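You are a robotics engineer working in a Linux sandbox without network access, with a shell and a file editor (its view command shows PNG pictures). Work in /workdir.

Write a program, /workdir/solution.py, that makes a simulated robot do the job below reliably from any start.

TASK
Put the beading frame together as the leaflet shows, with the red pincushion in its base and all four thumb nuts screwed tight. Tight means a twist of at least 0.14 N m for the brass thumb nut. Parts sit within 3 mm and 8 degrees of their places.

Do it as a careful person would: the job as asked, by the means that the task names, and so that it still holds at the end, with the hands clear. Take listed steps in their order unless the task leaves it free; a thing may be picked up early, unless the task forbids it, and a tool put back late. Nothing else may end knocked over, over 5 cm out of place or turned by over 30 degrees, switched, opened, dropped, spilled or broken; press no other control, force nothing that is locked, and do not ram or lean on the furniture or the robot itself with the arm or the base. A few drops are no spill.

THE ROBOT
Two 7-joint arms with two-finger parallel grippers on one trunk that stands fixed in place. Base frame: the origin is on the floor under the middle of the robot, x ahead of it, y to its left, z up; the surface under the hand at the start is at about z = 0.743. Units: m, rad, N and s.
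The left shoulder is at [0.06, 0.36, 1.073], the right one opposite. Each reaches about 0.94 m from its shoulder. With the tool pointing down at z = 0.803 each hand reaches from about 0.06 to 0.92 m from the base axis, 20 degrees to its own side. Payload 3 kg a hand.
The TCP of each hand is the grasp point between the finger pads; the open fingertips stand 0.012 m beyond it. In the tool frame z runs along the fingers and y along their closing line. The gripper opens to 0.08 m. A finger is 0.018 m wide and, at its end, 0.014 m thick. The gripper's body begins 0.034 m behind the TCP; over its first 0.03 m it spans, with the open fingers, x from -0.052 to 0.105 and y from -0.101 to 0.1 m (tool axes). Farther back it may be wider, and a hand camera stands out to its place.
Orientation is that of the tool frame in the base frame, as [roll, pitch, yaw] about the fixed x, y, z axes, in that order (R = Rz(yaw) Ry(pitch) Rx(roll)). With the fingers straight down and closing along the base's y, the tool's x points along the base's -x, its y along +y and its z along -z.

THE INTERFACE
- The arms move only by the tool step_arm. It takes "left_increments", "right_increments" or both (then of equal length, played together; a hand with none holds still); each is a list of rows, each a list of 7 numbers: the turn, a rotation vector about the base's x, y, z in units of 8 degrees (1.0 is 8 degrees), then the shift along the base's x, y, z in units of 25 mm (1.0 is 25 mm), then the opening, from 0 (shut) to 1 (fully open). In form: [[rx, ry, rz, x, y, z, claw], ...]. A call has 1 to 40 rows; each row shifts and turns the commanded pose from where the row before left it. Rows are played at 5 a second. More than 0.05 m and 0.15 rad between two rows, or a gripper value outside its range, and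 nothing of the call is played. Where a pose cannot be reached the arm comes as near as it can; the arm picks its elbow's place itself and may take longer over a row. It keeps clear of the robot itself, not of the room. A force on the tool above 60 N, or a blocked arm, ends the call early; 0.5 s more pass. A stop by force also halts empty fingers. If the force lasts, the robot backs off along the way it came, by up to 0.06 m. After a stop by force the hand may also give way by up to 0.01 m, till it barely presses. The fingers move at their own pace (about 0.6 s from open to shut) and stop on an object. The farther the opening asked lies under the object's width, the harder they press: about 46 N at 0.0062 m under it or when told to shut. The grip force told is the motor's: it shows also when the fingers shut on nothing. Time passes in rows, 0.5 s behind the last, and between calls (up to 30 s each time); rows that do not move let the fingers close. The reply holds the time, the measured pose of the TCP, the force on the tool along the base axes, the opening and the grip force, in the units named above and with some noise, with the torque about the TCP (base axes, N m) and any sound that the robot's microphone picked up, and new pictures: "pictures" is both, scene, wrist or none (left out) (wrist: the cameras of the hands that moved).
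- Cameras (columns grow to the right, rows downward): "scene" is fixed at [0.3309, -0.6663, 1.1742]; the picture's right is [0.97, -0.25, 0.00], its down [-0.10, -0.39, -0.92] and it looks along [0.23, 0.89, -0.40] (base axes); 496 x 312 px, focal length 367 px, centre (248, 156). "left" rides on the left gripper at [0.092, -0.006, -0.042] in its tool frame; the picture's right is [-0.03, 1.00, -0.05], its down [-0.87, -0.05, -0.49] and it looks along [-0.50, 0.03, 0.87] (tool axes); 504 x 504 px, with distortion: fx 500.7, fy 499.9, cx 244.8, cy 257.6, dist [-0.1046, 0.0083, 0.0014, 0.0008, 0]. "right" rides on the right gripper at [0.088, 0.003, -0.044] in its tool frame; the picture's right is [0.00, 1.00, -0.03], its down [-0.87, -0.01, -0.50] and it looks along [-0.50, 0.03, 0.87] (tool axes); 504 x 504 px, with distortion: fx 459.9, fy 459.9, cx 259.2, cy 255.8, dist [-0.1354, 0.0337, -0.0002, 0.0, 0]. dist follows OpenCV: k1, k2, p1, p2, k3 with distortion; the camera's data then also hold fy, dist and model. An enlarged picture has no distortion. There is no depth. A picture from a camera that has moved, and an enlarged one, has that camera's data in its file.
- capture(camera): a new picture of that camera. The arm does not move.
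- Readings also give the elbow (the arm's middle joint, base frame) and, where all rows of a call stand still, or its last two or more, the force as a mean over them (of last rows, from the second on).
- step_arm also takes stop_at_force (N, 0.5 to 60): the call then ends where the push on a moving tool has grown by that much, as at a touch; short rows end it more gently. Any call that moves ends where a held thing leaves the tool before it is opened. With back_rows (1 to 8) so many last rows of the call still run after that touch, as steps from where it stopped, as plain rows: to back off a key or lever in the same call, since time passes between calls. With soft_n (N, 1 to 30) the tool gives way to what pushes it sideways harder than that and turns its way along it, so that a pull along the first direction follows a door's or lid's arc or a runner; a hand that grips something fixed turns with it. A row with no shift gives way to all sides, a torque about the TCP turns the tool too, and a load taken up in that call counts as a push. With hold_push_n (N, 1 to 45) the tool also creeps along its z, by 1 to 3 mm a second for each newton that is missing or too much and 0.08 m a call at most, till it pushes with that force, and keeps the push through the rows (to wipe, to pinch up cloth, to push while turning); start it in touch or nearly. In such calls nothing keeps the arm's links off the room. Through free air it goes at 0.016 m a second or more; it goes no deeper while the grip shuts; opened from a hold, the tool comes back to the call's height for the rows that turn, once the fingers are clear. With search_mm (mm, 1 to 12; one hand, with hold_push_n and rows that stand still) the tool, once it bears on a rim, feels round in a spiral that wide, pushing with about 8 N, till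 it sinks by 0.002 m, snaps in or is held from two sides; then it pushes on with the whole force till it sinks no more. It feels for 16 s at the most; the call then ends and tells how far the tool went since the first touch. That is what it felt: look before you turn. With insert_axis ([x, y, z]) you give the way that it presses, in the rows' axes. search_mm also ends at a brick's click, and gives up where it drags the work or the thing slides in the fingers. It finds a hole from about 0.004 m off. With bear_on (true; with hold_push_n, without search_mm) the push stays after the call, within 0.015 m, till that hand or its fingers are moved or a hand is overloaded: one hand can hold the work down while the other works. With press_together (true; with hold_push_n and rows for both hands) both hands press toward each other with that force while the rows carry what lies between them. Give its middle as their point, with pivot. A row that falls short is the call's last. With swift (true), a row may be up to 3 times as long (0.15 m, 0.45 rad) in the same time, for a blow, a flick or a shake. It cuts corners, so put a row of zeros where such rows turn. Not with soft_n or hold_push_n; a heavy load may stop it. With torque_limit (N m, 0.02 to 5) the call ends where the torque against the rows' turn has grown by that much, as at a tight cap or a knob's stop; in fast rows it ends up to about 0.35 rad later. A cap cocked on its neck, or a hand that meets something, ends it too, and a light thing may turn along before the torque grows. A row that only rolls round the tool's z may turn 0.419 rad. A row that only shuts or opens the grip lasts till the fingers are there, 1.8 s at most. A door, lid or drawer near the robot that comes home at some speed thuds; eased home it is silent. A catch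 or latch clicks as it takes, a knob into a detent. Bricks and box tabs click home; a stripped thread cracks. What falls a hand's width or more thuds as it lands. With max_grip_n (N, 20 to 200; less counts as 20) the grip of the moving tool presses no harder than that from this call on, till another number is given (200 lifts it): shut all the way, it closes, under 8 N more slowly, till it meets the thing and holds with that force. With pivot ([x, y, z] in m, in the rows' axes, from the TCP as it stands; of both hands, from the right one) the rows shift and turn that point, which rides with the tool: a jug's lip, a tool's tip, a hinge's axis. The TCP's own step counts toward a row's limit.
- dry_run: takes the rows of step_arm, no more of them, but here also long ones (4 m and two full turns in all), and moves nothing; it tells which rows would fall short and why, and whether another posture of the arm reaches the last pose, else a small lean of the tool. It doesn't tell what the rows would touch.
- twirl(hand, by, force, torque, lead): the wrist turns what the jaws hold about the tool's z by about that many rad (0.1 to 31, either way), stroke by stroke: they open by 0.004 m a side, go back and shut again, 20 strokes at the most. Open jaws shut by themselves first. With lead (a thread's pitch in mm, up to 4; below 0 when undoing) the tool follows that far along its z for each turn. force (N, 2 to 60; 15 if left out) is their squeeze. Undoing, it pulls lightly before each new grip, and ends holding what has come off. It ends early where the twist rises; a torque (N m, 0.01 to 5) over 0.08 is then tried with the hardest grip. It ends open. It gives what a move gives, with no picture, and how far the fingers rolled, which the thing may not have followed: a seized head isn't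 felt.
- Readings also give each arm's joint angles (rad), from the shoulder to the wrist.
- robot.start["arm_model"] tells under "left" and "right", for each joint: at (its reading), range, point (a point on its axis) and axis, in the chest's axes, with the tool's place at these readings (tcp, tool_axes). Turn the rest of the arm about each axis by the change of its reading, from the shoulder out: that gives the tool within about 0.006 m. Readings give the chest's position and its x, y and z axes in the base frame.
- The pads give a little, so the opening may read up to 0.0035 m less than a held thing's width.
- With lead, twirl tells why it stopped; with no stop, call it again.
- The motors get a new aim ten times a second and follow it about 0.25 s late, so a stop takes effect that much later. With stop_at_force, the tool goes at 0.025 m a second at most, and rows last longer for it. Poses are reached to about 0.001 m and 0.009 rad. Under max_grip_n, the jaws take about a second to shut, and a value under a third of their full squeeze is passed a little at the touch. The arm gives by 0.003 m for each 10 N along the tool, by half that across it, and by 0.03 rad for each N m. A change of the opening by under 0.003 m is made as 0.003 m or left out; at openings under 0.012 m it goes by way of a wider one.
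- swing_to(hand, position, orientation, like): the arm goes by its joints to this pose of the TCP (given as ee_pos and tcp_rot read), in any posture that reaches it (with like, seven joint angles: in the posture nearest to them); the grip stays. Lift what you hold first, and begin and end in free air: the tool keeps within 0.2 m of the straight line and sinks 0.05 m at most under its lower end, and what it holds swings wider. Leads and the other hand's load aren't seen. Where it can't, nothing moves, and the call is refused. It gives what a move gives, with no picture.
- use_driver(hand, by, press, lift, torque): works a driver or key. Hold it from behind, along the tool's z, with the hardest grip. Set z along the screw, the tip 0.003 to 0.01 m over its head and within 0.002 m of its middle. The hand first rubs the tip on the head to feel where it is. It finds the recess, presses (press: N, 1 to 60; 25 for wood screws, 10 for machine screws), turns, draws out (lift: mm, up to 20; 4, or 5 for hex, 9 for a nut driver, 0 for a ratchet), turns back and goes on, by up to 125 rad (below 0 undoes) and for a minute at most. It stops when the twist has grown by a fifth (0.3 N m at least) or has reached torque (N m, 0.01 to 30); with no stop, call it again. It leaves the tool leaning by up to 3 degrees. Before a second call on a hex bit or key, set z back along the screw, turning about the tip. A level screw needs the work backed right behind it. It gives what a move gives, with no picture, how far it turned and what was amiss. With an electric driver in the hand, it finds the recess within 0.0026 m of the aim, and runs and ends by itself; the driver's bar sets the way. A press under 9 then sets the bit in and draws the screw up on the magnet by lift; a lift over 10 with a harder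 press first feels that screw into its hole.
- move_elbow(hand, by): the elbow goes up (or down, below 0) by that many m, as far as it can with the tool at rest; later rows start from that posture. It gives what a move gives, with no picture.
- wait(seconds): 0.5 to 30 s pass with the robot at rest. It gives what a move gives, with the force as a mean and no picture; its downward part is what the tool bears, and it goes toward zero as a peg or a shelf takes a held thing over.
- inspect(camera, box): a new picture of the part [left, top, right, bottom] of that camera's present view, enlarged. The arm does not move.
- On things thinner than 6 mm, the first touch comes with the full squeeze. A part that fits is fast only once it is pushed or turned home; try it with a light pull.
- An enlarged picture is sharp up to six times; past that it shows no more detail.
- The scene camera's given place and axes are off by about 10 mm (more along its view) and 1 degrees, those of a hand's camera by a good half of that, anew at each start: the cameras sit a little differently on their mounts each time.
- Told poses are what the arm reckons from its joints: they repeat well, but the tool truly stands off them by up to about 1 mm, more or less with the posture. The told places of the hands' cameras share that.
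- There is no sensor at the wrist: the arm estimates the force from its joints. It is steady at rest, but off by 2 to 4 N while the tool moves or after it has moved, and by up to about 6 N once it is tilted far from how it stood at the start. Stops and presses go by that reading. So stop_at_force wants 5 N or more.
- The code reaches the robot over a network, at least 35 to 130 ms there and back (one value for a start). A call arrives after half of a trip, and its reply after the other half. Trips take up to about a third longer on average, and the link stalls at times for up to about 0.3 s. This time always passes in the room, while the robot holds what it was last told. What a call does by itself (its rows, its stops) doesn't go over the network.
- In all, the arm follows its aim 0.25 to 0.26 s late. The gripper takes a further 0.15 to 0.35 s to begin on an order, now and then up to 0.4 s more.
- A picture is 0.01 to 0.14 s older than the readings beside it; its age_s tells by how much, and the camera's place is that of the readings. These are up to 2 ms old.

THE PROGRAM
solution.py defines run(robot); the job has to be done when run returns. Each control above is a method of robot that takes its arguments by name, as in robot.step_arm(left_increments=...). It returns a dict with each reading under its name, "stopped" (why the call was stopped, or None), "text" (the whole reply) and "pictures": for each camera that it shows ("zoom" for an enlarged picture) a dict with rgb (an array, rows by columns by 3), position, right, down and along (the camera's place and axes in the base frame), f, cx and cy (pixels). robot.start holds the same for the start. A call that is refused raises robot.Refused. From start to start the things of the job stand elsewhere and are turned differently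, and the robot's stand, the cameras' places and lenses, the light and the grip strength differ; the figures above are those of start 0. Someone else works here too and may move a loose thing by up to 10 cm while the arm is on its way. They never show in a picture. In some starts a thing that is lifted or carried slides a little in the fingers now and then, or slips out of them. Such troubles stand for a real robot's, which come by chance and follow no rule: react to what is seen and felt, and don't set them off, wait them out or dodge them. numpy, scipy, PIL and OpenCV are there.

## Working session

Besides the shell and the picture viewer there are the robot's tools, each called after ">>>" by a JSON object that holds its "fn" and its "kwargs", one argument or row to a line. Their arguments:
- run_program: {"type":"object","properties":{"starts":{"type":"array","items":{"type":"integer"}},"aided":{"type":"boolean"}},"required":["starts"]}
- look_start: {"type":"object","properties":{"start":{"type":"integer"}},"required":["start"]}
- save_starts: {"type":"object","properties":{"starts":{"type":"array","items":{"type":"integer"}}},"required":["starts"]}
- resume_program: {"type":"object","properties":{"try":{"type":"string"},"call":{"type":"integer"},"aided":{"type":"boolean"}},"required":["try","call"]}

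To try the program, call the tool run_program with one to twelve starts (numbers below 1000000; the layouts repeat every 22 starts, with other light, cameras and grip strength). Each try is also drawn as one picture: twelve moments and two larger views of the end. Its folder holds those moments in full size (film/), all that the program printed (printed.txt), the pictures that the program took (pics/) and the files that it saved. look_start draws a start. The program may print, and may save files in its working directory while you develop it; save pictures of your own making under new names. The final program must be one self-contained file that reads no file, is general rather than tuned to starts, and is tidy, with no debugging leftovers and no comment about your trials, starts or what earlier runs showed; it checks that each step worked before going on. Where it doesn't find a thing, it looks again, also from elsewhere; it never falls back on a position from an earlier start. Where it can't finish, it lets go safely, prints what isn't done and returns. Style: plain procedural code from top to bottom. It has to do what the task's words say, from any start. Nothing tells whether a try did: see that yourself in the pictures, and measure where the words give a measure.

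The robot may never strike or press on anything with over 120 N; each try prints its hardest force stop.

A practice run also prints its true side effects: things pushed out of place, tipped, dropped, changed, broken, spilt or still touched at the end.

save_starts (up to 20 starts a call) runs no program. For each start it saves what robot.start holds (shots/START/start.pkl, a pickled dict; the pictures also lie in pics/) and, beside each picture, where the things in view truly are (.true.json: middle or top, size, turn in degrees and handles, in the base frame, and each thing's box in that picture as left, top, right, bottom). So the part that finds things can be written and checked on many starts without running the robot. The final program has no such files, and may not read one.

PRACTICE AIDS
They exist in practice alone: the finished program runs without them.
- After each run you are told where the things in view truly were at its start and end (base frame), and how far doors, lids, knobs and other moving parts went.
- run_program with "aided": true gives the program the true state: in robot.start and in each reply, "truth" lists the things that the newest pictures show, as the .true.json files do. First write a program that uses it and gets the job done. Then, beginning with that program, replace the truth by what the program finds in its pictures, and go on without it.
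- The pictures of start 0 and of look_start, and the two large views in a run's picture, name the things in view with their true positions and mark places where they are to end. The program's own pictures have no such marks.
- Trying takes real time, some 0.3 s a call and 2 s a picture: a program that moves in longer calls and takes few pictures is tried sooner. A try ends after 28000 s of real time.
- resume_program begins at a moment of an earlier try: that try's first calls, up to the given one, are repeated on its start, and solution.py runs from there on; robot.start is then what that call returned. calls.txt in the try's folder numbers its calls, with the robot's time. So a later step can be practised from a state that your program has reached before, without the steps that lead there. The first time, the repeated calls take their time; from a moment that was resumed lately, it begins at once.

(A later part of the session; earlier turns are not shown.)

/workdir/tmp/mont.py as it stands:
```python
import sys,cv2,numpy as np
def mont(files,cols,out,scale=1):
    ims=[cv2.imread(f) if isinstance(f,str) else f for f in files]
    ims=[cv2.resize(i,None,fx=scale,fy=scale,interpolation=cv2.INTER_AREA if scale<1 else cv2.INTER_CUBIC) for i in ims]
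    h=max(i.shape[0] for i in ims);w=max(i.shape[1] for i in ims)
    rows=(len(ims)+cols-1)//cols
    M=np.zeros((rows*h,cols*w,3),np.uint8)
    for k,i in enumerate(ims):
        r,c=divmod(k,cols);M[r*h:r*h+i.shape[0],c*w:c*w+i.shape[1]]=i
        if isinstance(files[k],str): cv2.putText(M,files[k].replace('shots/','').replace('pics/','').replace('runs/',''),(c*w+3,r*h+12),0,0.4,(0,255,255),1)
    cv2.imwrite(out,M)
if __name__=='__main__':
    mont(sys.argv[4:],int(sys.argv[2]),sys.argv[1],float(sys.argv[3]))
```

```bash
cd /workdir && cat src/65_plan.py src/80_nuts.py src/90_main.py
```

```text
# ---------------------------------------------------------------- choosing hand, grasp and stopovers

# Per kind, in millimetres and degrees: the width between the pads, the points to hold, how far the TCP may
# stay short of them, the greatest lean about the closing line, and the turns about the part's length.
HOLDS = {
    "cushion": (43, [(0, 0, 19)], [2], 120, [0]),
    "leg": (20, [(0, 0, 48)], [3, 7, 10], 120, [0]),
    "slat": (24, [(x, 0, 0) for x in (-36, -18, 0, 18, 36)], [3, 8.5], 45, [0, -90, 90]),
    "roller": (22, [(x, 0, 0) for x in (-36, 0, 36)], [3], 45, range(-90, 91, 6)),
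    "nut": (26, [(0, 0, 5.5), (0, 0, -5.5)], [2, 4.5], 180, [0]),
}
# The turns from upright in which a part may be set down on the way, and in which it then comes to rest.
STOPOVERS = {"cushion": [(0, 0)], "leg": [(0, 0)], "slat": [(0, 0), (63, 0)], "roller": [(0, 0), (40, 40)],
             "nut": [(0, 0), (22.5, 0), (90, 90), (180, 180)]}
HOPELESS = 50.0
THREAD_LENGTH = 0.006


def symmetries(kind):
    spins = turn(np.arange(FOLDS[kind])[:, None] * -2 * np.pi / FOLDS[kind] * Z)
    return pose(rot=np.concatenate([spins, spins @ turn(np.pi * X)]) if kind in ("slat", "roller") else spins)


def list_grasps(job, kind):
    """The tool's poses in the part's frame, the widths that the fingers meet there, and what speaks against each."""
    width, points, shorts, lean, rolls = HOLDS[kind]
    grasps = []
    for point, short, pitch, roll in itertools.product(points, shorts, np.arange(-lean, lean + 1, 7.5), rolls):
        rot = turn(roll * DEG * X) @ turn(pitch * DEG * Y) @ DOWN
        tool = pose((np.multiply(point, job["scale"]) - short * rot[:, 2]) * MM, rot)
        if distance_to(job["shapes"][kind]["solids"], apply(tool, PALM)).min() > (0.012 if kind in ("slat", "roller") else 0.002):
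            grasps.append((tool, (10 if kind == "slat" and roll else width) * MM * job["scale"], 0.04 * short + 0.02 * abs(point[0])))
    return [np.array(column) for column in zip(*grasps)]


def finger_costs(tools, widths, maps, floor):
    """What speaks against lowering the open fingers at each tool pose, and the opening that suits it best."""
    costs, spares = [], np.array([0.014, 0.009, 0.005])
    shut = finger_points(0.0)
    sides = np.sign(finger_points(1.0)) * Y
    for spare in spares:
        fingers = apply(tools, shut + sides * (widths + spare)[:, None, None] / 2)
        cost = 30 * (0.014 - spare) + HOPELESS * (fingers[..., 2].min(-1) < floor)
        cost += 20 * (room_under(fingers, maps["parts"]) < 0).mean(-1) + 3 * (room_under(fingers, maps["near parts"]) < 0).mean(-1)
        if "close" in maps:
            cost += 4 * np.clip(-room_under(fingers, maps["close"]["heights"], maps["close"]) / 0.005, 0, 1).mean(-1)
        costs.append(cost)
    return np.min(costs, axis=0), widths + spares[np.argmin(costs, axis=0)]


def tool_costs(hand, tools, widths, maps, floor):
    """What speaks against each tool pose, and the opening to go with it."""
    costs, openings = np.full((2, *tools.shape[:-2]), HOPELESS)
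    able = (tools[..., 2, 2] < -0.17) & (abs(tools[..., 2, 1]) < 0.72)
    able[able] = strain(hand, tools[able]) < 1
    tools = tools[able]
    palm = apply(tools, PALM)
    cost, openings[able] = finger_costs(tools, np.broadcast_to(widths, able.shape)[able], maps, floor)
    cost += 1.5 * (1 + tools[:, 2, 2]) + 0.3 * length(tools[:, :2, 2]) + 1.5 * abs(tools[:, 2, 1]) + 0.8 * strain(hand, tools) ** 2
    for room, wanted, steep in ((room_under(palm, maps["near parts"]), 0.003, 0.002), (room_under(palm, maps["things"]), 0.015, 0.02),
                                (room_under(arm_points(hand, tools), maps["arm"]), 0.025, 0.02)):
        cost += (np.maximum(wanted - room.min(-1), 0) / steep) ** 2
    costs[able] = np.where(cost < 6, cost, HOPELESS)
    return costs, openings


def grasp_table(job, kind, frame, maps):
    """Tool poses (copy, grasp) on a part at that pose, with their costs and openings (hand, copy, grasp)."""
    grasps, widths, dislike = job["grasps"][kind]
    tools = frame @ symmetries(kind)[:, None] @ grasps
    floor = apply(frame, job["shapes"][kind]["points"])[:, 2].min() - (0.008 if kind == "slat" else 0)
    costs, openings = np.swapaxes([tool_costs(hand, tools, widths, maps, max(floor, job["table"]) + 0.5 * MM) for hand in HANDS], 0, 1)
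    return tools, costs + dislike, openings


def free_spots(job, kind, maps):
    """A few bare places in front of the work where a part can be set down for a new grasp."""
    bare = np.maximum(maps["parts"], job["things"])[::5, ::5] < job["table"] + 0.008
    room, places = ndimage.distance_transform_edt(bare) * 5 * MAP["cell"], cell_places(MAP)[::5, ::5]
    ahead = max(0.46, job["base"][0, 3] - 0.24)
    unfit = (room < length(job["shapes"][kind]["points"][:, :2]).max() + 0.025) | (places[..., 0] < ahead - 0.07)
    misfits = [length(places - (ahead, aside)) + 1.5 * np.maximum(0.13 - room, 0) + 10 * unfit for aside in (0, -0.22, 0.22)]
    return [at_height(places.reshape(-1, 2)[misfit.argmin()], job["table"]) for misfit in misfits if misfit.min() < 10]


def list_stopovers(job, kind, maps):
    """Poses for setting a part down, the poses it then rests in, and the costs (hand, grasp) at both."""
    stopovers = []
    for spot, (set_down, rest) in itertools.product(free_spots(job, kind, maps), STOPOVERS[kind]):
        for heading in np.arange(0, 360 / (FOLDS[kind] if set_down % 180 == 0 else 1), 45):
            frames = [resting(job["shapes"][kind], turn(heading * DEG * Z) @ turn(tilt * DEG * X), spot) for tilt in (set_down, rest)]
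            costs = [grasp_table(job, kind, frame, maps)[1].min(1) for frame in frames[:1 + (set_down != rest)]]
            stopovers.append((*frames, costs[0] + 2.5 + 0.5 * (set_down != rest), costs[-1]))
    return stopovers


def stroke_lengths(costs):
    """For how many further steps of clockwise turn each grasp of a nut (hand, copy, grasp) stays possible."""
    return np.cumprod([np.roll(costs < 4, -step, axis=1) for step in range(17)], axis=0).sum(0) - 1


def seat_costs(job, seat):
    costs = grasp_table(job, seat["kind"], shifted(seat_frame(job, seat), THREAD_LENGTH * Z * (seat["kind"] == "nut")), job["maps"])[1]
    return (costs + 3 / np.maximum(stroke_lengths(costs), 0.5) if seat["kind"] == "nut" else costs).min(1)


def best_move(job, part, seat, maps, onward):
    """The cheapest way to take the part to one of the onward places (costs, pose to set down in, pose at rest)."""
    tools, costs, openings = grasp_table(job, part["kind"], part["frame"], maps)
    for failed in part.get("failed", ()):
        costs += 2.5 * np.exp(-length(np.cross(tools[..., :3, 1], failed[:3, 1])) / 0.4 - length(place_of(tools) - place_of(failed)) / 0.02)
    totals = costs.min(1) + np.array([option[0] for option in onward])
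    option, hand, grasp = np.unravel_index(totals.argmin(), totals.shape)
    copy = costs[hand, :, grasp].argmin()
    return {"cost": totals.min(), "part": part, "seat": seat, "hand": HANDS[hand], "tool": tools[copy, grasp],
            "opening": openings[hand, copy, grasp], "width": job["grasps"][part["kind"]][1][grasp],
            "stopover": onward[option][1:], "onward": onward}


def loss_by_waiting(job, part, stage):
    """How much harder the part will be to grasp once the first kinds of parts, that many, are in their seats."""
    kinds = list(COUNTS)[:stage]
    then = [other for other in job["loose"] + assembled(job) if other["kind"] not in kinds]
    then += [{"kind": seat["kind"], "frame": seat_frame(job, seat)} for seat in job["seats"] if seat["kind"] in kinds]
    now, later = (grasp_table(job, part["kind"], part["frame"], obstacles(job, part, parts))[1].min() for parts in (None, then))
    return np.clip(later - now, 0, 4)


def plan_clearing(job):
    """A move that sets aside a part which the growing frame would shut in, or None."""
    for part in job["loose"]:
        if part["kind"] in ("slat", "roller", "nut") and loss_by_waiting(job, part, list(COUNTS).index(part["kind"])) > 1.8:
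            stopovers = [(putting, down, rest) for down, rest, putting, _ in list_stopovers(job, part["kind"], job["maps"])]
            if stopovers and (plan := best_move(job, part, None, obstacles(job, part), stopovers))["cost"] < HOPELESS:
                return plan
    return None


def plan_move(job, parts, seats):
    """Which of the parts to take next, toward which of the seats, and how. Far seats come first."""
    kind = seats[0]["kind"]
    around = [obstacles(job, part) for part in parts]
    goals = [[(seat_costs(job, seat),)] for seat in seats]
    urgency = [loss_by_waiting(job, part, list(COUNTS).index(kind) + 1) for part in parts]
    for with_stopovers in (False, True):
        stopovers, plans = list_stopovers(job, kind, job["maps"]) if with_stopovers else [], []
        for seat, goal in zip(seats, goals):
            onward = goal
            for _ in range(3):
                later = np.min([option[0] for option in onward], axis=0)
                onward = goal + [(putting + (taking + later).min(), down, rest) for down, rest, putting, taking in stopovers]
            plans.append([best_move(job, part, seat, maps, onward) for part, maps in zip(parts, around)])
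        costs = np.array([[plan["cost"] for plan in row] for row in plans])
        order = costs + 1 - urgency - 40 * np.array([seat_frame(job, seat)[:1, 3] for seat in seats]) * (kind in ("leg", "roller"))
        order[linear_sum_assignment(np.minimum(costs, 6))] -= 1
        row, column = np.unravel_index(order.argmin(), order.shape)
        if costs[row, column] < 3.5 and costs.min(1).max() < HOPELESS:
            break
    if costs[row, column] >= HOPELESS:
        raise RuntimeError(f"no {kind} can be brought to its place")
    return plans[row][column]


# ---------------------------------------------------------------- screwing the nuts down

PITCH = 1 * MM
# A nut runs freely for more than this many radians before it meets the roller.
FREE_RUN = 27.0
TIGHT = 0.24
STROKE_STEP = 2 * np.pi / FOLDS["nut"]


def spun(tool, centre, angles):
    """The tool's poses after turns by those angles, clockwise from above, round the centre."""
    return pose(centre, turn(-np.reshape(angles, (-1, 1)) * Z)) @ pose(-centre) @ tool


def in_steps(start, end, step):
    return np.linspace(start, end, int(abs(end - start) / step) + 2)[1:]


def start_thread(job, target):
    """Turns the held nut onto the stud that it touches, with a light push. Gives the angle."""
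    hand = job["held"]["hand"]
    tools, costs = carrying_poses(job, target)
    able = np.roll(costs < HOPELESS, -costs.argmin())
    angles = in_steps(0, min(np.cumprod(able).sum() - 1, 14) * STROKE_STEP, 0.08)
    tool = shifted(tools[costs.argmin()], (job["aim"][hand][2, 3] - tools[costs.argmin(), 2, 3] - 1.2 * MM) * Z)
    follow(job, hand, shifted(spun(tool, place_of(target), angles), -np.outer(angles / (2 * np.pi) * PITCH, Z)), exact=False, max_grip_n=20)
    return angles[-1]


def plan_stroke(job, hand, seated):
    """The cost, the first tool pose and the angle of the best stroke, with the fingertips just above the roller."""
    rots = turn(np.arange(-60, 61, 7.5)[:, None] * DEG * Y) @ DOWN
    grasps = pose(-0.003 * rots[:, :, 2], rots)
    grasps = shifted(grasps, -apply(grasps, finger_points(0.0))[..., 2:].min(1) * Z)
    tools = seated @ symmetries("nut")[:, None] @ grasps
    bare = obstacles(job, parts=[part for part in job["loose"] + assembled(job) if length(place_of(part["frame"] - seated)) > 0.01])
    costs = tool_costs(hand, tools, HOLDS["nut"][0] * MM, bare, job["table"])[0]
    steps = stroke_lengths(costs[None])[0]
    totals = costs + np.take_along_axis(costs, (np.arange(len(costs))[:, None] + steps) % len(costs), 0) + 30 / np.maximum(steps, 0.5)
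    best = np.unravel_index(totals.argmin(), totals.shape)
    return totals[best], tools[best], steps[best] * STROKE_STEP


def measure_nut(job, hand, seat, rot):
    """The pose that the nut on that stud has once it is down, and how far above that it is now."""
    part = {"kind": "nut", "frame": seat_frame(job, seat)}
    views = look_at(job, hand, [part_points(job, part, 0.02)], rot, 2, nearest=0.15)
    tip, score = measure_stud(job, views, seat_frame(job, legs_under(job, seat)[0]))
    if score < 0.8 * SEEN:
        look_over(job, hand, place_of(job["base"]))
        raise RuntimeError("the frame is not where it was")
    seated = tip + (seat["local"][2, 3] - STUD_TIP * job["scale"]) * Z
    frame, score = max((fit(views, job["shapes"]["nut"], pose(seated + gap * Z), (3, 2, 1.5, 1, 1), SLACK["nut"])
                        for gap in (0, THREAD_LENGTH / 2, THREAD_LENGTH)), key=lambda found: found[1])
    if score < SEEN or length(place_of(frame)[:2] - seated[:2]) > 0.004:
        give_up_seat(job, seat)
    return pose(at_height(place_of(frame), seated[2])), frame[2, 3] - seated[2]


def twist_felt(job, hand):
    return job["now"][hand + "_torque"][2]


def resists(job, hand, centre, idle):
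    """Whether the gripped nut stands a firm twist. The reading is noisy, so it is taken over several small turns."""
    felt = [twist_felt(job, hand) - idle]
    while len(felt) < 8 and (len(felt) < 4 or np.mean(felt[1:]) > TIGHT / 2):
        follow(job, hand, spun(job["aim"][hand], centre, -0.02 if felt[-1] > 1.8 * TIGHT else 0.03))
        felt.append(twist_felt(job, hand) - idle)
    return np.mean(felt[2:]) > TIGHT


def tighten(job, seat):
    """Runs a started nut down with a light grip, then turns it slowly with a firm one till it is tight twice over."""
    plans = {hand: plan_stroke(job, hand, seat_frame(job, seat)) for hand in HANDS}
    hand = min(HANDS, key=lambda hand: plans[hand][0] + 0.8 * parked(job, hand))
    park(job, OTHER[hand])
    seated, _ = measure_nut(job, hand, seat, rot_of(plans[hand][1]))
    cost, tool, stroke = plan_stroke(job, hand, seated)
    if cost >= HOPELESS:
        raise RuntimeError("there is no room to turn the nut")
    centre, width = place_of(seated), HOLDS["nut"][0] * MM * job["scale"]
    job["opening"][hand] = width + 0.01
    travel(job, hand, raised(hand, tool, 0.03))
    idle, proofs, limit = [], 0, seat["turned"] + 50
    try:
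        if move(job, hand, tool, stop_at_force=10):
            raise RuntimeError("something kept the fingers from the nut")
        while proofs < 2 and seat["turned"] < limit:
            settle(job, hand, tool, 0.7 * MM)
            idle.append(twist_felt(job, hand))
            free = seat["turned"] < FREE_RUN
            set_opening(job, hand, 0.0, max_grip_n=20 if free else 200)
            if abs(job["now"][hand + "_grip_width"] - width) > 0.005:
                raise RuntimeError("the fingers did not close on the nut as they should")
            angle, end = 0.0, min(stroke, FREE_RUN + 0.5 - seat["turned"]) if free else stroke
            while angle < end - 0.1:
                stopped = follow(job, hand, spun(tool, centre, in_steps(angle, end, 0.13 if free else 0.05)), torque_limit=0.45 if free else 0.27)
                tight = stopped and resists(job, hand, centre, np.mean(idle))
                angle += max(wrap(-turn_vector(rot_of(job["aim"][hand]) @ rot_of(tool).T)[2] - angle - 2.5) + 2.5, 0.1)
                if tight:
                    proofs, seat["turned"] = proofs + (not free), max(seat["turned"], FREE_RUN)
                if tight or not stopped:
                    break
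            seat["turned"] += angle
            set_opening(job, hand, width + 0.01)
            if proofs < 2:
                follow(job, hand, spun(tool, centre, in_steps(angle, 0, 0.13)), exact=False)
    finally:
        set_opening(job, hand, width + 0.01)
        move(job, hand, raised(hand, job["aim"][hand], 0.05), exact=False)
    gap = measure_nut(job, hand, seat, rot_of(job["aim"][hand]))[1]
    if proofs < 2 and gap > THREAD_LENGTH * 0.7:
        give_up_seat(job, seat)
    if proofs < 2 or gap > 0.002:
        raise RuntimeError("the nut is not down and tight")
    seat["done"] = True


# ---------------------------------------------------------------- the job

SEARCH_PLACES = np.array([(0, 0, 0), (-0.22, 0, 0), (-0.2, -0.3, 0), (0.08, -0.3, 0), (-0.2, 0.3, 0), (0.08, 0.3, 0)])


def list_seats(scale):
    """The places of the parts on the base, in the order of the leaflet."""
    corners = list(itertools.product((-95, 95), (-65, 65)))
    places = ([("cushion", 0, 0, 0, 0)] + [("leg", x, y, 0, 0) for x, y in corners] + [("slat", x, 0, 65, 90) for x in (-95, 95)]
              + [("roller", 0, y, 76, 0) for y in (-65, 65)] + [("nut", x, y, 89, 0) for x, y in corners])
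    return [{"kind": kind, "local": pose(np.multiply(place, scale * MM), turn(heading * DEG * Z)), "filled": False, "done": False}
            for kind, *place, heading in places]


def get_to_know(job):
    """Finds the base, calibrates the cameras on it, and finds the parts and what stands round them."""
    for hand in HANDS:
        move(job, hand, within_reach(hand, shifted(job["aim"][hand], Z * (1.16 - job["aim"][hand][2, 3]))))
    views, base = survey(job)
    if base is None:
        raise RuntimeError("the base is not to be seen")
    closer = []
    for hand in ("right", "left"):
        park(job, OTHER[hand])
        closer += views_round_base(job, hand, base)
    if not calibrate(job, views + closer, base):
        raise RuntimeError("the cameras could not be calibrated on the base")
    job.update(seats=list_seats(job["scale"]), loose=[], mistaken=[], searches=0, last_seen=place_of(job["base"]),
               grasps={kind: list_grasps(job, kind) for kind in COUNTS})
    look_over_table(job, views)


def seek(job):
    """Looks for missing parts: where one was last seen, then over the whole table, then closely round the base."""
    count = job["searches"]
    job["searches"] += 1
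    if count == 1:
        return look_over_table(job, survey(job)[0])
    place = job["last_seen"] if count in (0, 2) else place_of(job["base"]) + SEARCH_PLACES[(count - 3) % len(SEARCH_PLACES)]
    hand = "left" if place[1] > (0.25 if count == 2 else 0) else "right"
    park(job, OTHER[hand])
    return look_over(job, hand, place)


def next_step(job):
    if "maps" not in job:
        return get_to_know(job)
    if held := job["held"]:
        held["tries"] += 1
        return set_aside(job) if held["stopover"] or held["tries"] > 3 else mount(job)
    undone = [seat for seat in job["seats"] if not seat["done"]]
    if started := [seat for seat in undone if seat["filled"]]:
        return tighten(job, started[0])
    seats = [seat for seat in undone if seat["kind"] == undone[0]["kind"]]
    parts = [part for part in job["loose"] if part["kind"] == undone[0]["kind"]]
    if len(parts) < len(seats) and job["searches"] < (3 if parts else 3 + len(SEARCH_PLACES)):
        return seek(job)
    if not parts:
        raise RuntimeError(f"a {undone[0]['kind']} is nowhere to be seen")
    return take(job, (len(undone) == len(job["seats"]) - 1 and plan_clearing(job)) or plan_move(job, parts, seats))


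def left_to_do(job):
    return [seat["kind"] for seat in job.get("seats") or list_seats(1.0) if not seat["done"]]


def run(robot):
    job, troubles = new_job(robot), 0
    for _ in range(150):
        if not left_to_do(job) or troubles >= 25:
            break
        try:
            next_step(job)
        except (RuntimeError, robot.Refused) as trouble:
            print(f"Trouble: {trouble}.")
            troubles += 1
    for step, *arguments in [(set_aside,)] * bool(job["held"]) + [(park, hand) for hand in HANDS]:
        try:
            step(job, *arguments)
        except (RuntimeError, robot.Refused) as trouble:
            print(f"Trouble: {trouble}.")
    print(f"Not done: {', '.join(left_to_do(job))}." if left_to_do(job) else "The frame is together and its four nuts are tight.")
```

```bash
cd /workdir && cat src/70_act.py dev/log.py dev/run1.py; cat tmp/lib.py | head -80
```

```text
# ---------------------------------------------------------------- keeping track of the parts

SEEN = 0.3


def part_points(job, part, margin=0.008):
    """The corners of a box round the part."""
    points = job["shapes"][part["kind"]]["points"]
    return apply(part["frame"], grid(*zip(points.min(0) - margin, points.max(0) + margin)))


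def covers_near(job, place, but=None):
    """The other parts that may hide something at the place."""
    return [(job["shapes"][part["kind"]]["solids"], part["frame"]) for part in assembled(job)[1:]
            if part["kind"] != but and distance_to(job["shapes"][part["kind"]]["solids"], apply(inverse(part["frame"]), place)) < 0.05]


def wanted(job, kind):
    """How many parts of that kind should be lying about."""
    return sum(seat["kind"] == kind and not seat["filled"] for seat in job["seats"]) - bool(job["held"] and job["held"]["kind"] == kind)


def take_stock(job, views, corner, size):
    """Replaces what was known about the base and the loose parts in that region by what the pictures show."""
    def covered(part):
        place = middle_of(job, part)
        return np.all(abs(place[:2] - corner - np.divide(size, 2)) < np.divide(size, 2) - 0.03) and len(views_of(views, place)) > 1

    sightings = search(job, views, ["base"] + [kind for kind in COUNTS if wanted(job, kind)], corner, size)
    bases = [found["frame"] for found in sightings if found["kind"] == "base" and found["score"] > 0.35
             and length(place_of(found["frame"]) - place_of(job["base"])) < 0.15]
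    if bases and covered(assembled(job)[0]):
        spin = wrap(turn_vector(rot_of(bases[0]) @ rot_of(job["base"]).T)[2], np.pi)
        job["base"] = pose(at_height(place_of(bases[0]), job["base"][2, 3]), turn(spin * Z) @ rot_of(job["base"]))
    known = [part for part in job["loose"] if not covered(part)]
    fresh = distinct(job, [found for found in sightings if found["kind"] != "base" and found["score"] > SEEN], assembled(job) + known)
    fresh = [{**found, "frame": levelled(job, found["kind"], found["frame"])} for found in fresh
             if sum(kind == found["kind"] and length(middle_of(job, found) - place) < 0.015 for kind, place in job["mistaken"]) < 2]
    ranked = sorted(known + fresh, key=lambda part: -part["score"])
    job["loose"] = [part for kind in COUNTS for part in [part for part in ranked if part["kind"] == kind][:wanted(job, kind)]]


def look_over_table(job, views):
    take_stock(job, views, (0.22, -0.7), (0.8, 1.6))
    map_things(job, views)
    job["maps"] = obstacles(job)


def look_over(job, hand, place):
    """Looks again at everything round the place."""
    region = at_height(place, job["table"] + 0.02) + grid((-0.15, 0, 0.15), (-0.15, 0, 0.15), [0])
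    take_stock(job, look_at(job, hand, [region], rot_of(job["aim"][hand]), 4, nearest=0.4), place[:2] - 0.256, (0.512, 0.512))
    job["maps"] = obstacles(job)


# ---------------------------------------------------------------- taking a part

def way_out(tool):
    """The steepest direction in which the open fingers slide off a part."""
    return unit(Z - tool[2, 1] * tool[:3, 1])


def raised(hand, tool, by):
    return within_reach(hand, shifted(tool, way_out(tool) * by))


def study(job, plan):
    """Looks closely at the part that is to be taken. Gives the plan for its exact pose."""
    part, hand, kind = plan["part"], plan["hand"], plan["part"]["kind"]
    middle, low = middle_of(job, part), kind == "nut" or part["frame"][2, 2] < 0.9
    views = look_at(job, hand, [part_points(job, part, 0.03 if kind == "nut" else 0.012)], rot_of(plan["tool"]), 3,
                    nearest=0.26 if kind in ("slat", "roller") else 0.18)
    frame, score = examine(job, views, kind, part["frame"])
    if score < SEEN + 0.1 * (kind in ("slat", "roller")):
        job["mistaken"].append((kind, middle))
        look_over(job, hand, middle)
        raise RuntimeError(f"the {kind} is not where it was seen")
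    part["frame"] = frame
    job["maps"], maps = obstacles(job), obstacles(job, part)
    if low and kind not in ("slat", "roller"):
        maps["close"] = measure_relief(views, new_area(middle[:2] - 0.06, (0.12, 0.12), 1.5 * MM), job["table"], 0.045)
    return best_move(job, part, plan["seat"], maps, [(costs + HOPELESS * (np.array(HANDS) != hand)[:, None], *poses)
                                                     for costs, *poses in plan["onward"]])


def take(job, plan):
    hand, part, kind = plan["hand"], plan["part"], plan["part"]["kind"]
    park(job, OTHER[hand])
    set_opening(job, hand, FULL_OPENING)
    plan = study(job, plan)
    if plan["cost"] >= HOPELESS:
        raise RuntimeError(f"the {kind} lies otherwise than it seemed")
    tool = plan["tool"]
    job["opening"][hand] = plan["opening"]
    travel(job, hand, raised(hand, tool, 0.06))
    frame, score = fit([picture(job, hand, part_points(job, part))], job["shapes"][kind], part["frame"], (3, 2, 1, 1), [0.01] * 3 + [0.002] * 3)
    if score < 0.6 * SEEN or length(place_of(frame) - place_of(part["frame"])) > 0.004:
        look_over(job, hand, place_of(tool))
        raise RuntimeError(f"the {kind} has moved")
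    part.setdefault("failed", []).append(tool)
    if settle(job, hand, raised(hand, tool, 0.024), 0.6 * MM, stop_at_force=10) or move(job, hand, tool, stop_at_force=10):
        if job["aim"][hand][2, 3] - tool[2, 3] > 0.003:
            move(job, hand, raised(hand, tool, 0.06))
            raise RuntimeError(f"something kept the fingers from the {kind}")
        move(job, hand, shifted(job["aim"][hand], 0.5 * MM * Z))
    set_opening(job, hand, 0.0, max_grip_n=20 if kind == "cushion" else 200)
    width = job["now"][hand + "_grip_width"]
    if not -(0.02 if kind == "cushion" else 0.0045) < width - plan["width"] < 0.002:
        set_opening(job, hand, plan["opening"])
        move(job, hand, raised(hand, tool, 0.06))
        raise RuntimeError(f"the fingers did not close on the {kind} as they should")
    job["loose"] = [other for other in job["loose"] if other is not part]
    job["held"] = {"hand": hand, "kind": kind, "width": width, "frame": squared(job, kind, inverse(tool_pose(job, hand)) @ part["frame"]),
                   "seat": plan["seat"], "stopover": plan["stopover"], "tries": 0}
    job["maps"] = obstacles(job)
    follow(job, hand, [raised(hand, tool, by) for by in (0.004, 0.01, 0.018, 0.03, 0.045, 0.06)])
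    check_hold(job)


def squared(job, kind, frame):
    """A part's pose in the tool after the closing fingers have centred it and turned it to lie against them."""
    rot, middle = rot_of(frame), job["shapes"][kind]["solids"][0][1]
    if kind in ("leg", "slat"):
        side = rot[:, abs(rot[1]).argmax()]
        rot = turn(turn_between(side, np.sign(side[1]) * Y)) @ rot
    elif kind != "cushion":
        axis = rot[:, 0 if kind == "roller" else 2]
        rot = turn(turn_between(axis, unit(axis * [1, 0, 1]))) @ rot
    return pose(apply(frame, middle) * [1, 0, 1] - rot @ middle, rot)


def fit_hold(job, view, tool, kind, frame):
    """A held part's pose in a picture. It has most likely sunk between the pads, but may also have turned."""
    shape, up = job["shapes"][kind], way_out(tool)
    pivot = inverse(frame) @ pose(place_of(tool), np.c_[np.cross(tool[:3, 1], up), tool[:3, 1], up])
    if kind == "roller":
        pivot[1:3, 3] = 0
    if kind == "cushion":
        across, squeeze = pivot[:3, 1], 0.9 - job["held"]["width"] / (HOLDS[kind][0] * MM * job["scale"])
        shape = {**shape, "points": shape["points"] - squeeze * np.outer(shape["points"] @ across, across),
                 "solids": [(form, middle, half * [1 - squeeze, 1 - squeeze, 1]) for form, middle, half in shape["solids"]]}
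    roll = 0.05 if kind == "roller" else 0.003
    trials = [(change, (2, 2, 1.5, 1.3), (roll, 0.002, 0.005, 0.0001, 0.0006, 0.002), 5 * abs(change[5]))
              for change in grid([0], [0], [0], [0], [0], np.arange(2.5, -11, -2.5) * MM)]
    trials += [(change, (5, 4, 3, 2, 1.5, 1.3), (4 * roll, 0.1, 0.005, 0.001, 0.0006, 0.003), 0.13)
               for change in grid((-0.25, 0, 0.25) if kind == "roller" else [0], (-0.15, 0, 0.15), [0], [0], [0], (0, -0.004))]
    found = [(*fit([view], shape, nudged(frame @ pivot, change) @ inverse(pivot), reaches, slack, pivot=pivot), doubt)
             for change, reaches, slack, doubt in trials]
    return max(found, key=lambda result: result[1] - result[2])[:2]


def check_hold(job):
    """Measures how the part sits in the fingers, since it may have slid."""
    held, hand = job["held"], job["held"]["hand"]
    view = picture(job, hand, part_points(job, {**held, "frame": tool_pose(job, hand) @ held["frame"]}, 0.005), of_load=True)
    tool = tool_pose(job, hand)
    held["frame"] = inverse(tool) @ fit_hold(job, view, tool, held["kind"], tool @ held["frame"])[0]


# ---------------------------------------------------------------- setting a part down

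# How far above its seat a part first meets its socket or stud, in millimetres.
ENTRY = {"cushion": 15, "leg": 16, "slat": 28, "roller": 18, "nut": 0}


def carrying_poses(job, target):
    """The tool poses that would bring the held part to the target or a pose like it, and their costs."""
    held = job["held"]
    tools = target @ symmetries(held["kind"]) @ inverse(held["frame"])
    costs = tool_costs(held["hand"], tools, held["width"], job["maps"], job["table"] - 2 * MM)[0]
    if held["kind"] == "nut" and not held["stopover"]:
        costs = costs + 3 / np.maximum(stroke_lengths(costs[None])[0], 0.5)
    return tools, costs + 0.05 * length(turn_vector(rot_of(tools) @ rot_of(job["aim"][held["hand"]]).T))


def carrying_pose(job, target):
    tools, costs = carrying_poses(job, target)
    if costs.min() >= HOPELESS:
        raise RuntimeError(f"the {job['held']['kind']} cannot be brought there as it is held")
    return tools[costs.argmin()]


def let_go(job):
    held, hand = job["held"], job["held"]["hand"]
    job["held"] = None
    set_opening(job, hand, HOLDS[held["kind"]][0] * MM * job["scale"] + 0.009)
    follow(job, hand, [raised(hand, job["aim"][hand], by) for by in (0, 0.008, 0.02, 0.04, 0.06)])


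def legs_under(job, seat):
    """The seats of the legs whose studs go through the part in that seat."""
    return [other for other in job["seats"] if other["kind"] == "leg" and distance_to(
        job["shapes"][seat["kind"]]["solids"], apply(inverse(seat["local"]), at_height(place_of(other["local"]), seat["local"][2, 3]))) < 0]


def measure_seat(job, hand, seat, rot):
    """The exact pose for the part in that seat, from close pictures of its socket or its studs."""
    frame, scale = seat_frame(job, seat), job["scale"]
    box = grid(*[(-0.02, 0.02)] * 3)
    if seat["kind"] in ("cushion", "leg"):
        views = look_at(job, hand, [place_of(frame) + box * [1, 1, 0.2]], rot, 2)
        base, score = fit(views, rims_only(job["shapes"]["base"]), job["base"], (5, 3, 2, 1, 0.7, 0.5),
                          (1e-6, 1e-6, 0.003, 0.004, 0.004, 0.002), pivot=seat["local"])
        found = base @ seat["local"]
    else:
        legs = [seat_frame(job, leg) for leg in legs_under(job, seat)]
        views = look_at(job, hand, [apply(leg, 0.075 * scale * Z) + box for leg in legs], rot, 2, nearest=0.08 + 0.07 * len(legs))
        tips, scores = zip(*(measure_stud(job, views[index::len(legs)], leg) for index, leg in enumerate(legs)))
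        spin = wrap(turn_between(frame[:3, 0], (tips[-1] - tips[0]) * [1, 1, 0])[2], np.pi)
        found, score = pose(np.mean(tips, axis=0) + (seat["local"][2, 3] - STUD_TIP * scale) * Z, turn(spin * Z) @ rot_of(frame)), min(scores)
    if score < 0.8 * SEEN:
        look_over(job, hand, place_of(job["base"]))
        raise RuntimeError(f"the place for the {seat['kind']} is not where it was")
    return found


def measure_stud(job, views, leg):
    """The tip of a leg's stud, and how plainly the pictures show it with what is round it."""
    tip = pose(STUD_TIP * job["scale"] * Z)
    covers = covers_near(job, place_of(leg @ tip), but="leg")
    rollers = [part["frame"] for part in assembled(job) if part["kind"] == "roller" and length(place_of(part["frame"] - leg)[:2]) < 0.11]
    shape, guess = (job["shapes"]["roller"], rollers[0]) if rollers else (job["shapes"]["leg"], leg)
    found, score = fit(views, shape, guess, (5, 4, 3, 2, 1, 0.7), [0.02] * 3 + [0.004, 0.004, 0.002], () if rollers else covers, inverse(guess) @ leg @ tip)
    leg = shifted(leg, apply(found @ inverse(guess), place_of(leg @ tip)) - place_of(leg @ tip))
    stud = only(job["shapes"]["leg"], job["shapes"]["leg"]["points"][:, 2] > 0.062 * job["scale"])
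    return place_of(fit(views, stud, leg, (1.5, 1, 0.7, 0.5), [0.01] * 3 + [0.001] * 3, covers, tip)[0] @ tip), score


def lower(job, hand, tool, entry):
    """Lowers the held part till it bears, feeling for the way in if it stops short. Gives what is left to go."""
    if not settle(job, hand, shifted(tool, (entry + 0.004) * Z), stop_at_force=8):
        move(job, hand, shifted(tool, -0.01 * Z), stop_at_force=8)
    if entry and 0.005 < job["aim"][hand][2, 3] - tool[2, 3] < entry + 0.008:
        follow(job, hand, [job["aim"][hand]] * 4, hold_push_n=8, search_mm=4, insert_axis=[0, 0, -1])
    return tool_pose(job, hand)[2, 3] - tool[2, 3]


def mount(job):
    """Puts the held part into its seat and makes sure that it sits there."""
    held = job["held"]
    hand, kind, seat = held["hand"], held["kind"], held["seat"]
    lift, entry = THREAD_LENGTH * Z * (kind == "nut"), ENTRY[kind] * MM * job["scale"]
    target = shifted(measure_seat(job, hand, seat, rot_of(carrying_pose(job, shifted(seat_frame(job, seat), lift)))), lift)
    travel(job, hand, within_reach(hand, shifted(carrying_pose(job, target), (entry + 0.025) * Z)))
    check_hold(job)
    tool = carrying_pose(job, target)
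    if lower(job, hand, tool, entry) > 0.006:
        move(job, hand, within_reach(hand, shifted(tool, (entry + 0.03) * Z)))
        raise RuntimeError(f"the {kind} did not go home")
    if kind == "nut":
        seat["turned"] = start_thread(job, target)
    let_go(job)
    seat.update(filled=True, done=kind != "nut")
    job["maps"] = obstacles(job)
    if kind != "nut":
        check_seat(job, hand, seat)


def check_seat(job, hand, seat):
    part = {"kind": seat["kind"], "frame": seat_frame(job, seat)}
    views = look_at(job, hand, [part_points(job, part)], rot_of(job["aim"][hand]), 2, nearest=0.26 if part["kind"] in ("slat", "roller") else 0.17)
    frame, score = fit(views, job["shapes"][part["kind"]], part["frame"], (5, 4, 3, 2, 1, 0.7), SLACK[part["kind"]])
    off = inverse(part["frame"]) @ frame
    if score < 0.8 * SEEN or length(place_of(off)) > 0.005 or off[2, 2] < np.cos(10 * DEG):
        give_up_seat(job, seat)


def give_up_seat(job, seat):
    seat.update(filled=False, done=False)
    job.update(last_seen=place_of(seat_frame(job, seat)), searches=0)
    raise RuntimeError(f"the {seat['kind']} does not sit in its place")


def set_aside(job):
    """Sets the held part down on a bare place of the table, from where it can be taken anew."""
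    held = job["held"]
    hand, kind = held["hand"], held["kind"]
    if not held["stopover"] or carrying_poses(job, held["stopover"][0])[1].min() >= HOPELESS:
        held["stopover"] = min((option[:2] for option in list_stopovers(job, kind, job["maps"])),
                               key=lambda poses: carrying_poses(job, poses[0])[1].min() - poses[1][2, 2])
    down, rest = held["stopover"]
    travel(job, hand, shifted(carrying_pose(job, down), 0.035 * Z))
    check_hold(job)
    move(job, hand, shifted(carrying_pose(job, down), 0.02 * Z))
    move(job, hand, shifted(job["aim"][hand], -0.026 * Z), stop_at_force=7)
    let_go(job)
    job["loose"].append({"kind": kind, "frame": rest, "score": 0.6})
    job["maps"] = obstacles(job)


import pickle,time as _t,os as _os
np.set_printoptions(precision=1,suppress=True,linewidth=250)
_LOG=open('log.txt','w');_DET=open('detail.txt','w');_N=[0];_V=[];_T0=_t.time();_TR={}
_NM={'cushion':'red pincushion','leg':'frame leg','slat':'side slat','roller':'taped roller','nut':'brass thumb nut'}
def log(*a):
    print(_N[0],*a,file=_LOG,flush=True);print('##',*a,file=_DET,flush=True)
def _d(a,b):
    return '%s %s'%((place_of(b)-place_of(a))*1e3,turn_vector(rot_of(b)@rot_of(a).T)/DEG)
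_call=call
def call(job,control,**k):
    r=_call(job,control,**k);_N[0]+=1
    h=k.get('hand') or k.get('camera') or ('left' if 'left_increments' in k else 'right' if 'right_increments' in k else job.get('_h','left'));job['_h']=h
    ex=[l for l in r['text'].split('\n') if not l.startswith(('left_','right_','chest','left joints','right joints','clock','stops so far'))]
    if control!='inspect' and (control!='wait' or ex): print(_N[0],job['now'].get('clock'),control[:5],h[0],{a:(len(b) if 'incr' in a else b) for a,b in k.items()},np.array(job['now'][h+'_ee_pos'])*1e3,'F',job['now'][h+'_wrist_force'],'T',job['now'][h+'_torque'],'w',job['now'][h+'_grip_width'],ex,file=_DET,flush=True)
    for l in ex:
        if control!='inspect' and not any(s in l for s in('as much as was asked',)): log('   !',l[:150])
    return r
_picture=picture
def picture(job,hand,*a,**k):
    v=_picture(job,hand,*a,**k);v['n']=_N[0];v['tool']=tool_pose(job,hand);v['truth']=job['now'].get('truth');v['held']=job['held'] and dict(job['held']);_V.append(v)
    for old in _V[:-40]: old.pop('shades',None)
    return v
def _wrap(name,after):
    f=globals()[name]
    def g(*a,**k):
        pre=a[0]['held']['frame'] if name=='check_hold' else None
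        r=f(*a,**k);after(r if pre is None else pre,*a,**k);return r
    globals()[name]=g
_F=[None]
def _fit(r,*a,**k): _F.append(r);del _F[:-30]
_wrap('fit',_fit)
_wrap('examine',lambda r,job,v,kind,g:log('  examine',kind,(place_of(r[0])-place_of(g))*1e3,'tilt %.0f'%(np.arccos(np.clip(r[0][2,2],-1,1))/DEG),'%.2f'%r[1]))
_wrap('study',lambda p,*a:log('TAKE',p['part']['kind'],p['hand'],place_of(p['tool'])*1e3,'cost %.1f tilt %.0f open %.0f'%(p['cost'],np.arccos(min(1,-p['tool'][2,2]))/DEG,p['opening']*1e3),'stopover' if p['stopover'] else ''))
_wrap('check_hold',lambda pre,job:log('  hold',_d(pre,job['held']['frame']),'%.2f'%_TR['h'],'w',job['now'][job['held']['hand']+'_grip_width']))
_wrap('measure_seat',lambda r,job,h,seat,rot:log('  seat',place_of(r)*1e3,_d(seat_frame(job,seat),r),'%.2f %.2f'%(_F[-2][1],_F[-1][1]),'tilt %.0f'%(np.arccos(min(1,-rot[2,2]))/DEG)))
_wrap('settle',lambda r,job,h,tool,*a,**k:print('   settled',r,_d(tool,tool_pose(job,h)),file=_DET))
_wrap('lower',lambda r,job,h,tool,e:log('  lower',_d(tool,tool_pose(job,h))))
_wrap('check_seat',lambda r,job,h,seat:log('  sits',_d(seat_frame(job,seat),_F[-1][0]),'%.2f'%_F[-1][1],'t',job['now']['clock'],'real %.0f'%(_t.time()-_T0)))
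_wrap('take_stock',lambda r,job,*a:log('stock',place_of(job['base'])*1e3,'%.4f'%job['scale'],[(p['kind'][0],round(p['score']*100)) for p in job['loose']]))
_wrap('fit_hold',lambda r,*a:_TR.update(h=r[1]))
_wrap('start_thread',lambda r,*a:log('  started %.1f'%r))
_wrap('measure_nut',lambda r,job,h,seat,rot:log('  nut',h,(place_of(r[0])-place_of(seat_frame(job,seat)))*1e3,'gap %.1f turned %.1f tilt %.0f'%(r[1]*1e3,seat['turned'],np.arccos(min(1,-rot[2,2]))/DEG),_TR.pop('r',''),'t',job['now']['clock'],'real %.0f'%(_t.time()-_T0)))
_wrap('resists',lambda r,job,h,c,idle:_TR.update(r=_TR.get('r','')+' %s%.2f/%.2f'%('T' if r else 'f',twist_felt(job,h),idle)))
def _save(job,name):
    pickle.dump({k:v for k,v in job.items() if k not in('robot','maps','shapes')}|{'things':np.float16(job.get('things',0))},open(name,'wb'))
def _dump():
    pickle.dump([{k:(cv2.imencode('.png',x)[1] if k=='rgb' else np.packbits(x>0) if k=='open' else x) for k,x in v.items() if k not in('shades','small')} for v in _V],open('views.pkl','wb'))
def _restore(robot,path):
    job=pickle.load(open(path,'rb'));job['robot']=robot;job['now'].update(robot.start);job['things']=np.float32(job['things'])
    job['shapes']={k:make_shape(d,job['scale'],True) for k,d in DRAWINGS.items()};job['grasps']={k:list_grasps(job,k) for k in COUNTS};job['maps']=obstacles(job);_N[0]=int(path.split('ck')[-1][:-4]);return job

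_next=next_step;_run=run
def next_step(job):
    try: _next(job)
    except Exception as e:
        log('TROUBLE',repr(e));_TR['bad']=_TR.get('bad',0)+1
        if _TR['bad']>=9: raise KeyError('too many')
        raise
    finally: _save(job,f'ck{_N[0]}.pkl')
def print(*a,**k):
    import builtins
    builtins.print(*a,**k) if k else None if a[0].startswith('Trouble') else (log(*a),builtins.print(*a))
def run(robot):
    try: _run(robot)
    except Exception:
        import traceback;log(traceback.format_exc()[-500:])
    _dump()
import glob,pickle,sys,time,os
sys.path.insert(0,'/workdir/tmp')
from mont import mont
for _f in sorted(glob.glob('/workdir/src/*.py')): exec(compile(open(_f).read(),_f,'exec'))
np.set_printoptions(precision=3,suppress=True,linewidth=200)
def load(s,name='data.pkl'): return pickle.load(open(sorted(glob.glob(f'/workdir/runs/*_start{s}/{name}'))[-1],'rb'))
def bgr(v): return v['rgb'][...,::-1].copy()
def overlay(v,items,k=1):
    im=cv2.resize(bgr(v),None,fx=k,fy=k,interpolation=cv2.INTER_CUBIC)
    for sh,f in items:
        P=visible_edges(sh,f,place_of(v['frame']))[0]
        for q in project(v,P):
            if abs(q).max()<2000: cv2.circle(im,tuple((((q+.5)*k-.5)*16).astype(int).tolist()),14,(0,255,0),-1,cv2.LINE_AA,4)
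    return im
def paramfit(groups,draw,p,reaches=(2,1.5,1,1,.6,.6)):
    p=np.array(p,float)
    for reach in reaches:
        A=[];b=[];w=[]
        for gi,g in enumerate(groups):
            views,f,s=g;sh=make_shape(draw(p+1e-4),s);D=[(make_shape(draw(p+1e-4+1e-6*e),s)['points']-sh['points'])/1e-9 for e in np.eye(len(p))]
            for v,P,N,off,pl,px in collect_edges(views,sh,f,reach*MM):
                idx=length(apply(inverse(f),P)[:,None]-sh['points']).argmin(1)
                r=np.zeros((len(P),len(p)+6*len(groups)));r[:,:len(p)]=np.array([dot(rotate(f,d[idx]),N) for d in D]).T
                r[:,len(p)+6*gi:len(p)+6*gi+6]=motion_rows(P,N,f);A.append(r);b.append(off);w.append(pl)
        st=robust_step(np.vstack(A),np.concatenate(b),np.concatenate(w),.3*reach*MM,np.r_[[.002]*len(p),np.tile([.03]*3+[.002]*3,len(groups))],0)
        p+=st[:len(p)]*1e3
        for gi,g in enumerate(groups): g[1]=nudged(g[1],st[len(p)+6*gi:len(p)+6*gi+6])
    return p
def data(S):
    D=load(S);job=D['job']
    for v in D['survey']+D['cal']+[v for n in D['near'] for v in n[2]]: v['frame']=v['told']@job['mount_error'][v['hand']];job['held']=None;job['now']={h+'_grip_width':.08 for h in HANDS};v['open']=open_pixels(job,v['hand'],v,v['frame']@inverse(camera_in_tool(job,v['hand'])))
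    job['shapes']={k:make_shape(d,job['scale'],True) for k,d in DRAWINGS.items()}
    return D,job
def heat(H,top=.31): return cv2.applyColorMap(np.uint8(np.clip(np.sqrt(np.maximum(H,0)/top),0,1)*255),cv2.COLORMAP_TURBO)
def ortho(views,z,cell=.005):
    P=cell_places(new_area((.1,-.85),(1.1,1.9),cell));A=[]
    for v in views:
        px=project(v,at_height(P,z));a=sample(bgr(v).astype(np.float32),px);a[~in_picture(v,px)]=np.nan;A.append(a)
    import warnings;warnings.simplefilter('ignore')
    return np.uint8(np.nan_to_num(np.nanmedian(A,0)))
NAMES={'cushion':'red pincushion','leg':'frame leg','slat':'side slat','roller':'taped roller','nut':'brass thumb nut'}
TC={'cushion':9,'leg':36,'slat':0,'roller':0,'nut':0}
def terr(job,truth,p):
    c=apply(p['frame'],Z*TC[p['kind']]*MM*job['scale']);d=[length(c-t['centre']) for t in truth[NAMES[p['kind']]]]
    return int(np.argmin(d)),min(d)*1e3
def run_dir(R): return glob.glob(f'/workdir/runs/{R}')[0]
def views(R):
    V=pickle.load(open(run_dir(R)+'/views.pkl','rb'))
    for v in V:
        v['rgb']=cv2.imdecode(v['rgb'],1);h,w=v['rgb'].shape[:2];v['open']=np.float32(np.unpackbits(v['open'])[:h*w].reshape(h,w))
    return {v['n']:v for v in V}
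def ck(R,n=None,maps=False):
    L=sorted(int(p.split('ck')[-1][:-4]) for p in glob.glob(run_dir(R)+'/ck*.pkl'));n=max(k for k in L if n is None or k<=n)
    job=pickle.load(open(run_dir(R)+f'/ck{n}.pkl','rb'));job['things']=np.float32(job['things'])
    job['shapes']={k:make_shape(d,job['scale'],maps) for k,d in DRAWINGS.items()}
    if maps: job['grasps']={k:list_grasps(job,k) for k in COUNTS};job['maps']=obstacles(job)
    return job
def label(im,t):
    im=im.copy();cv2.putText(im,str(t),(5,25),0,.9,(0,255,255),2);return im
```

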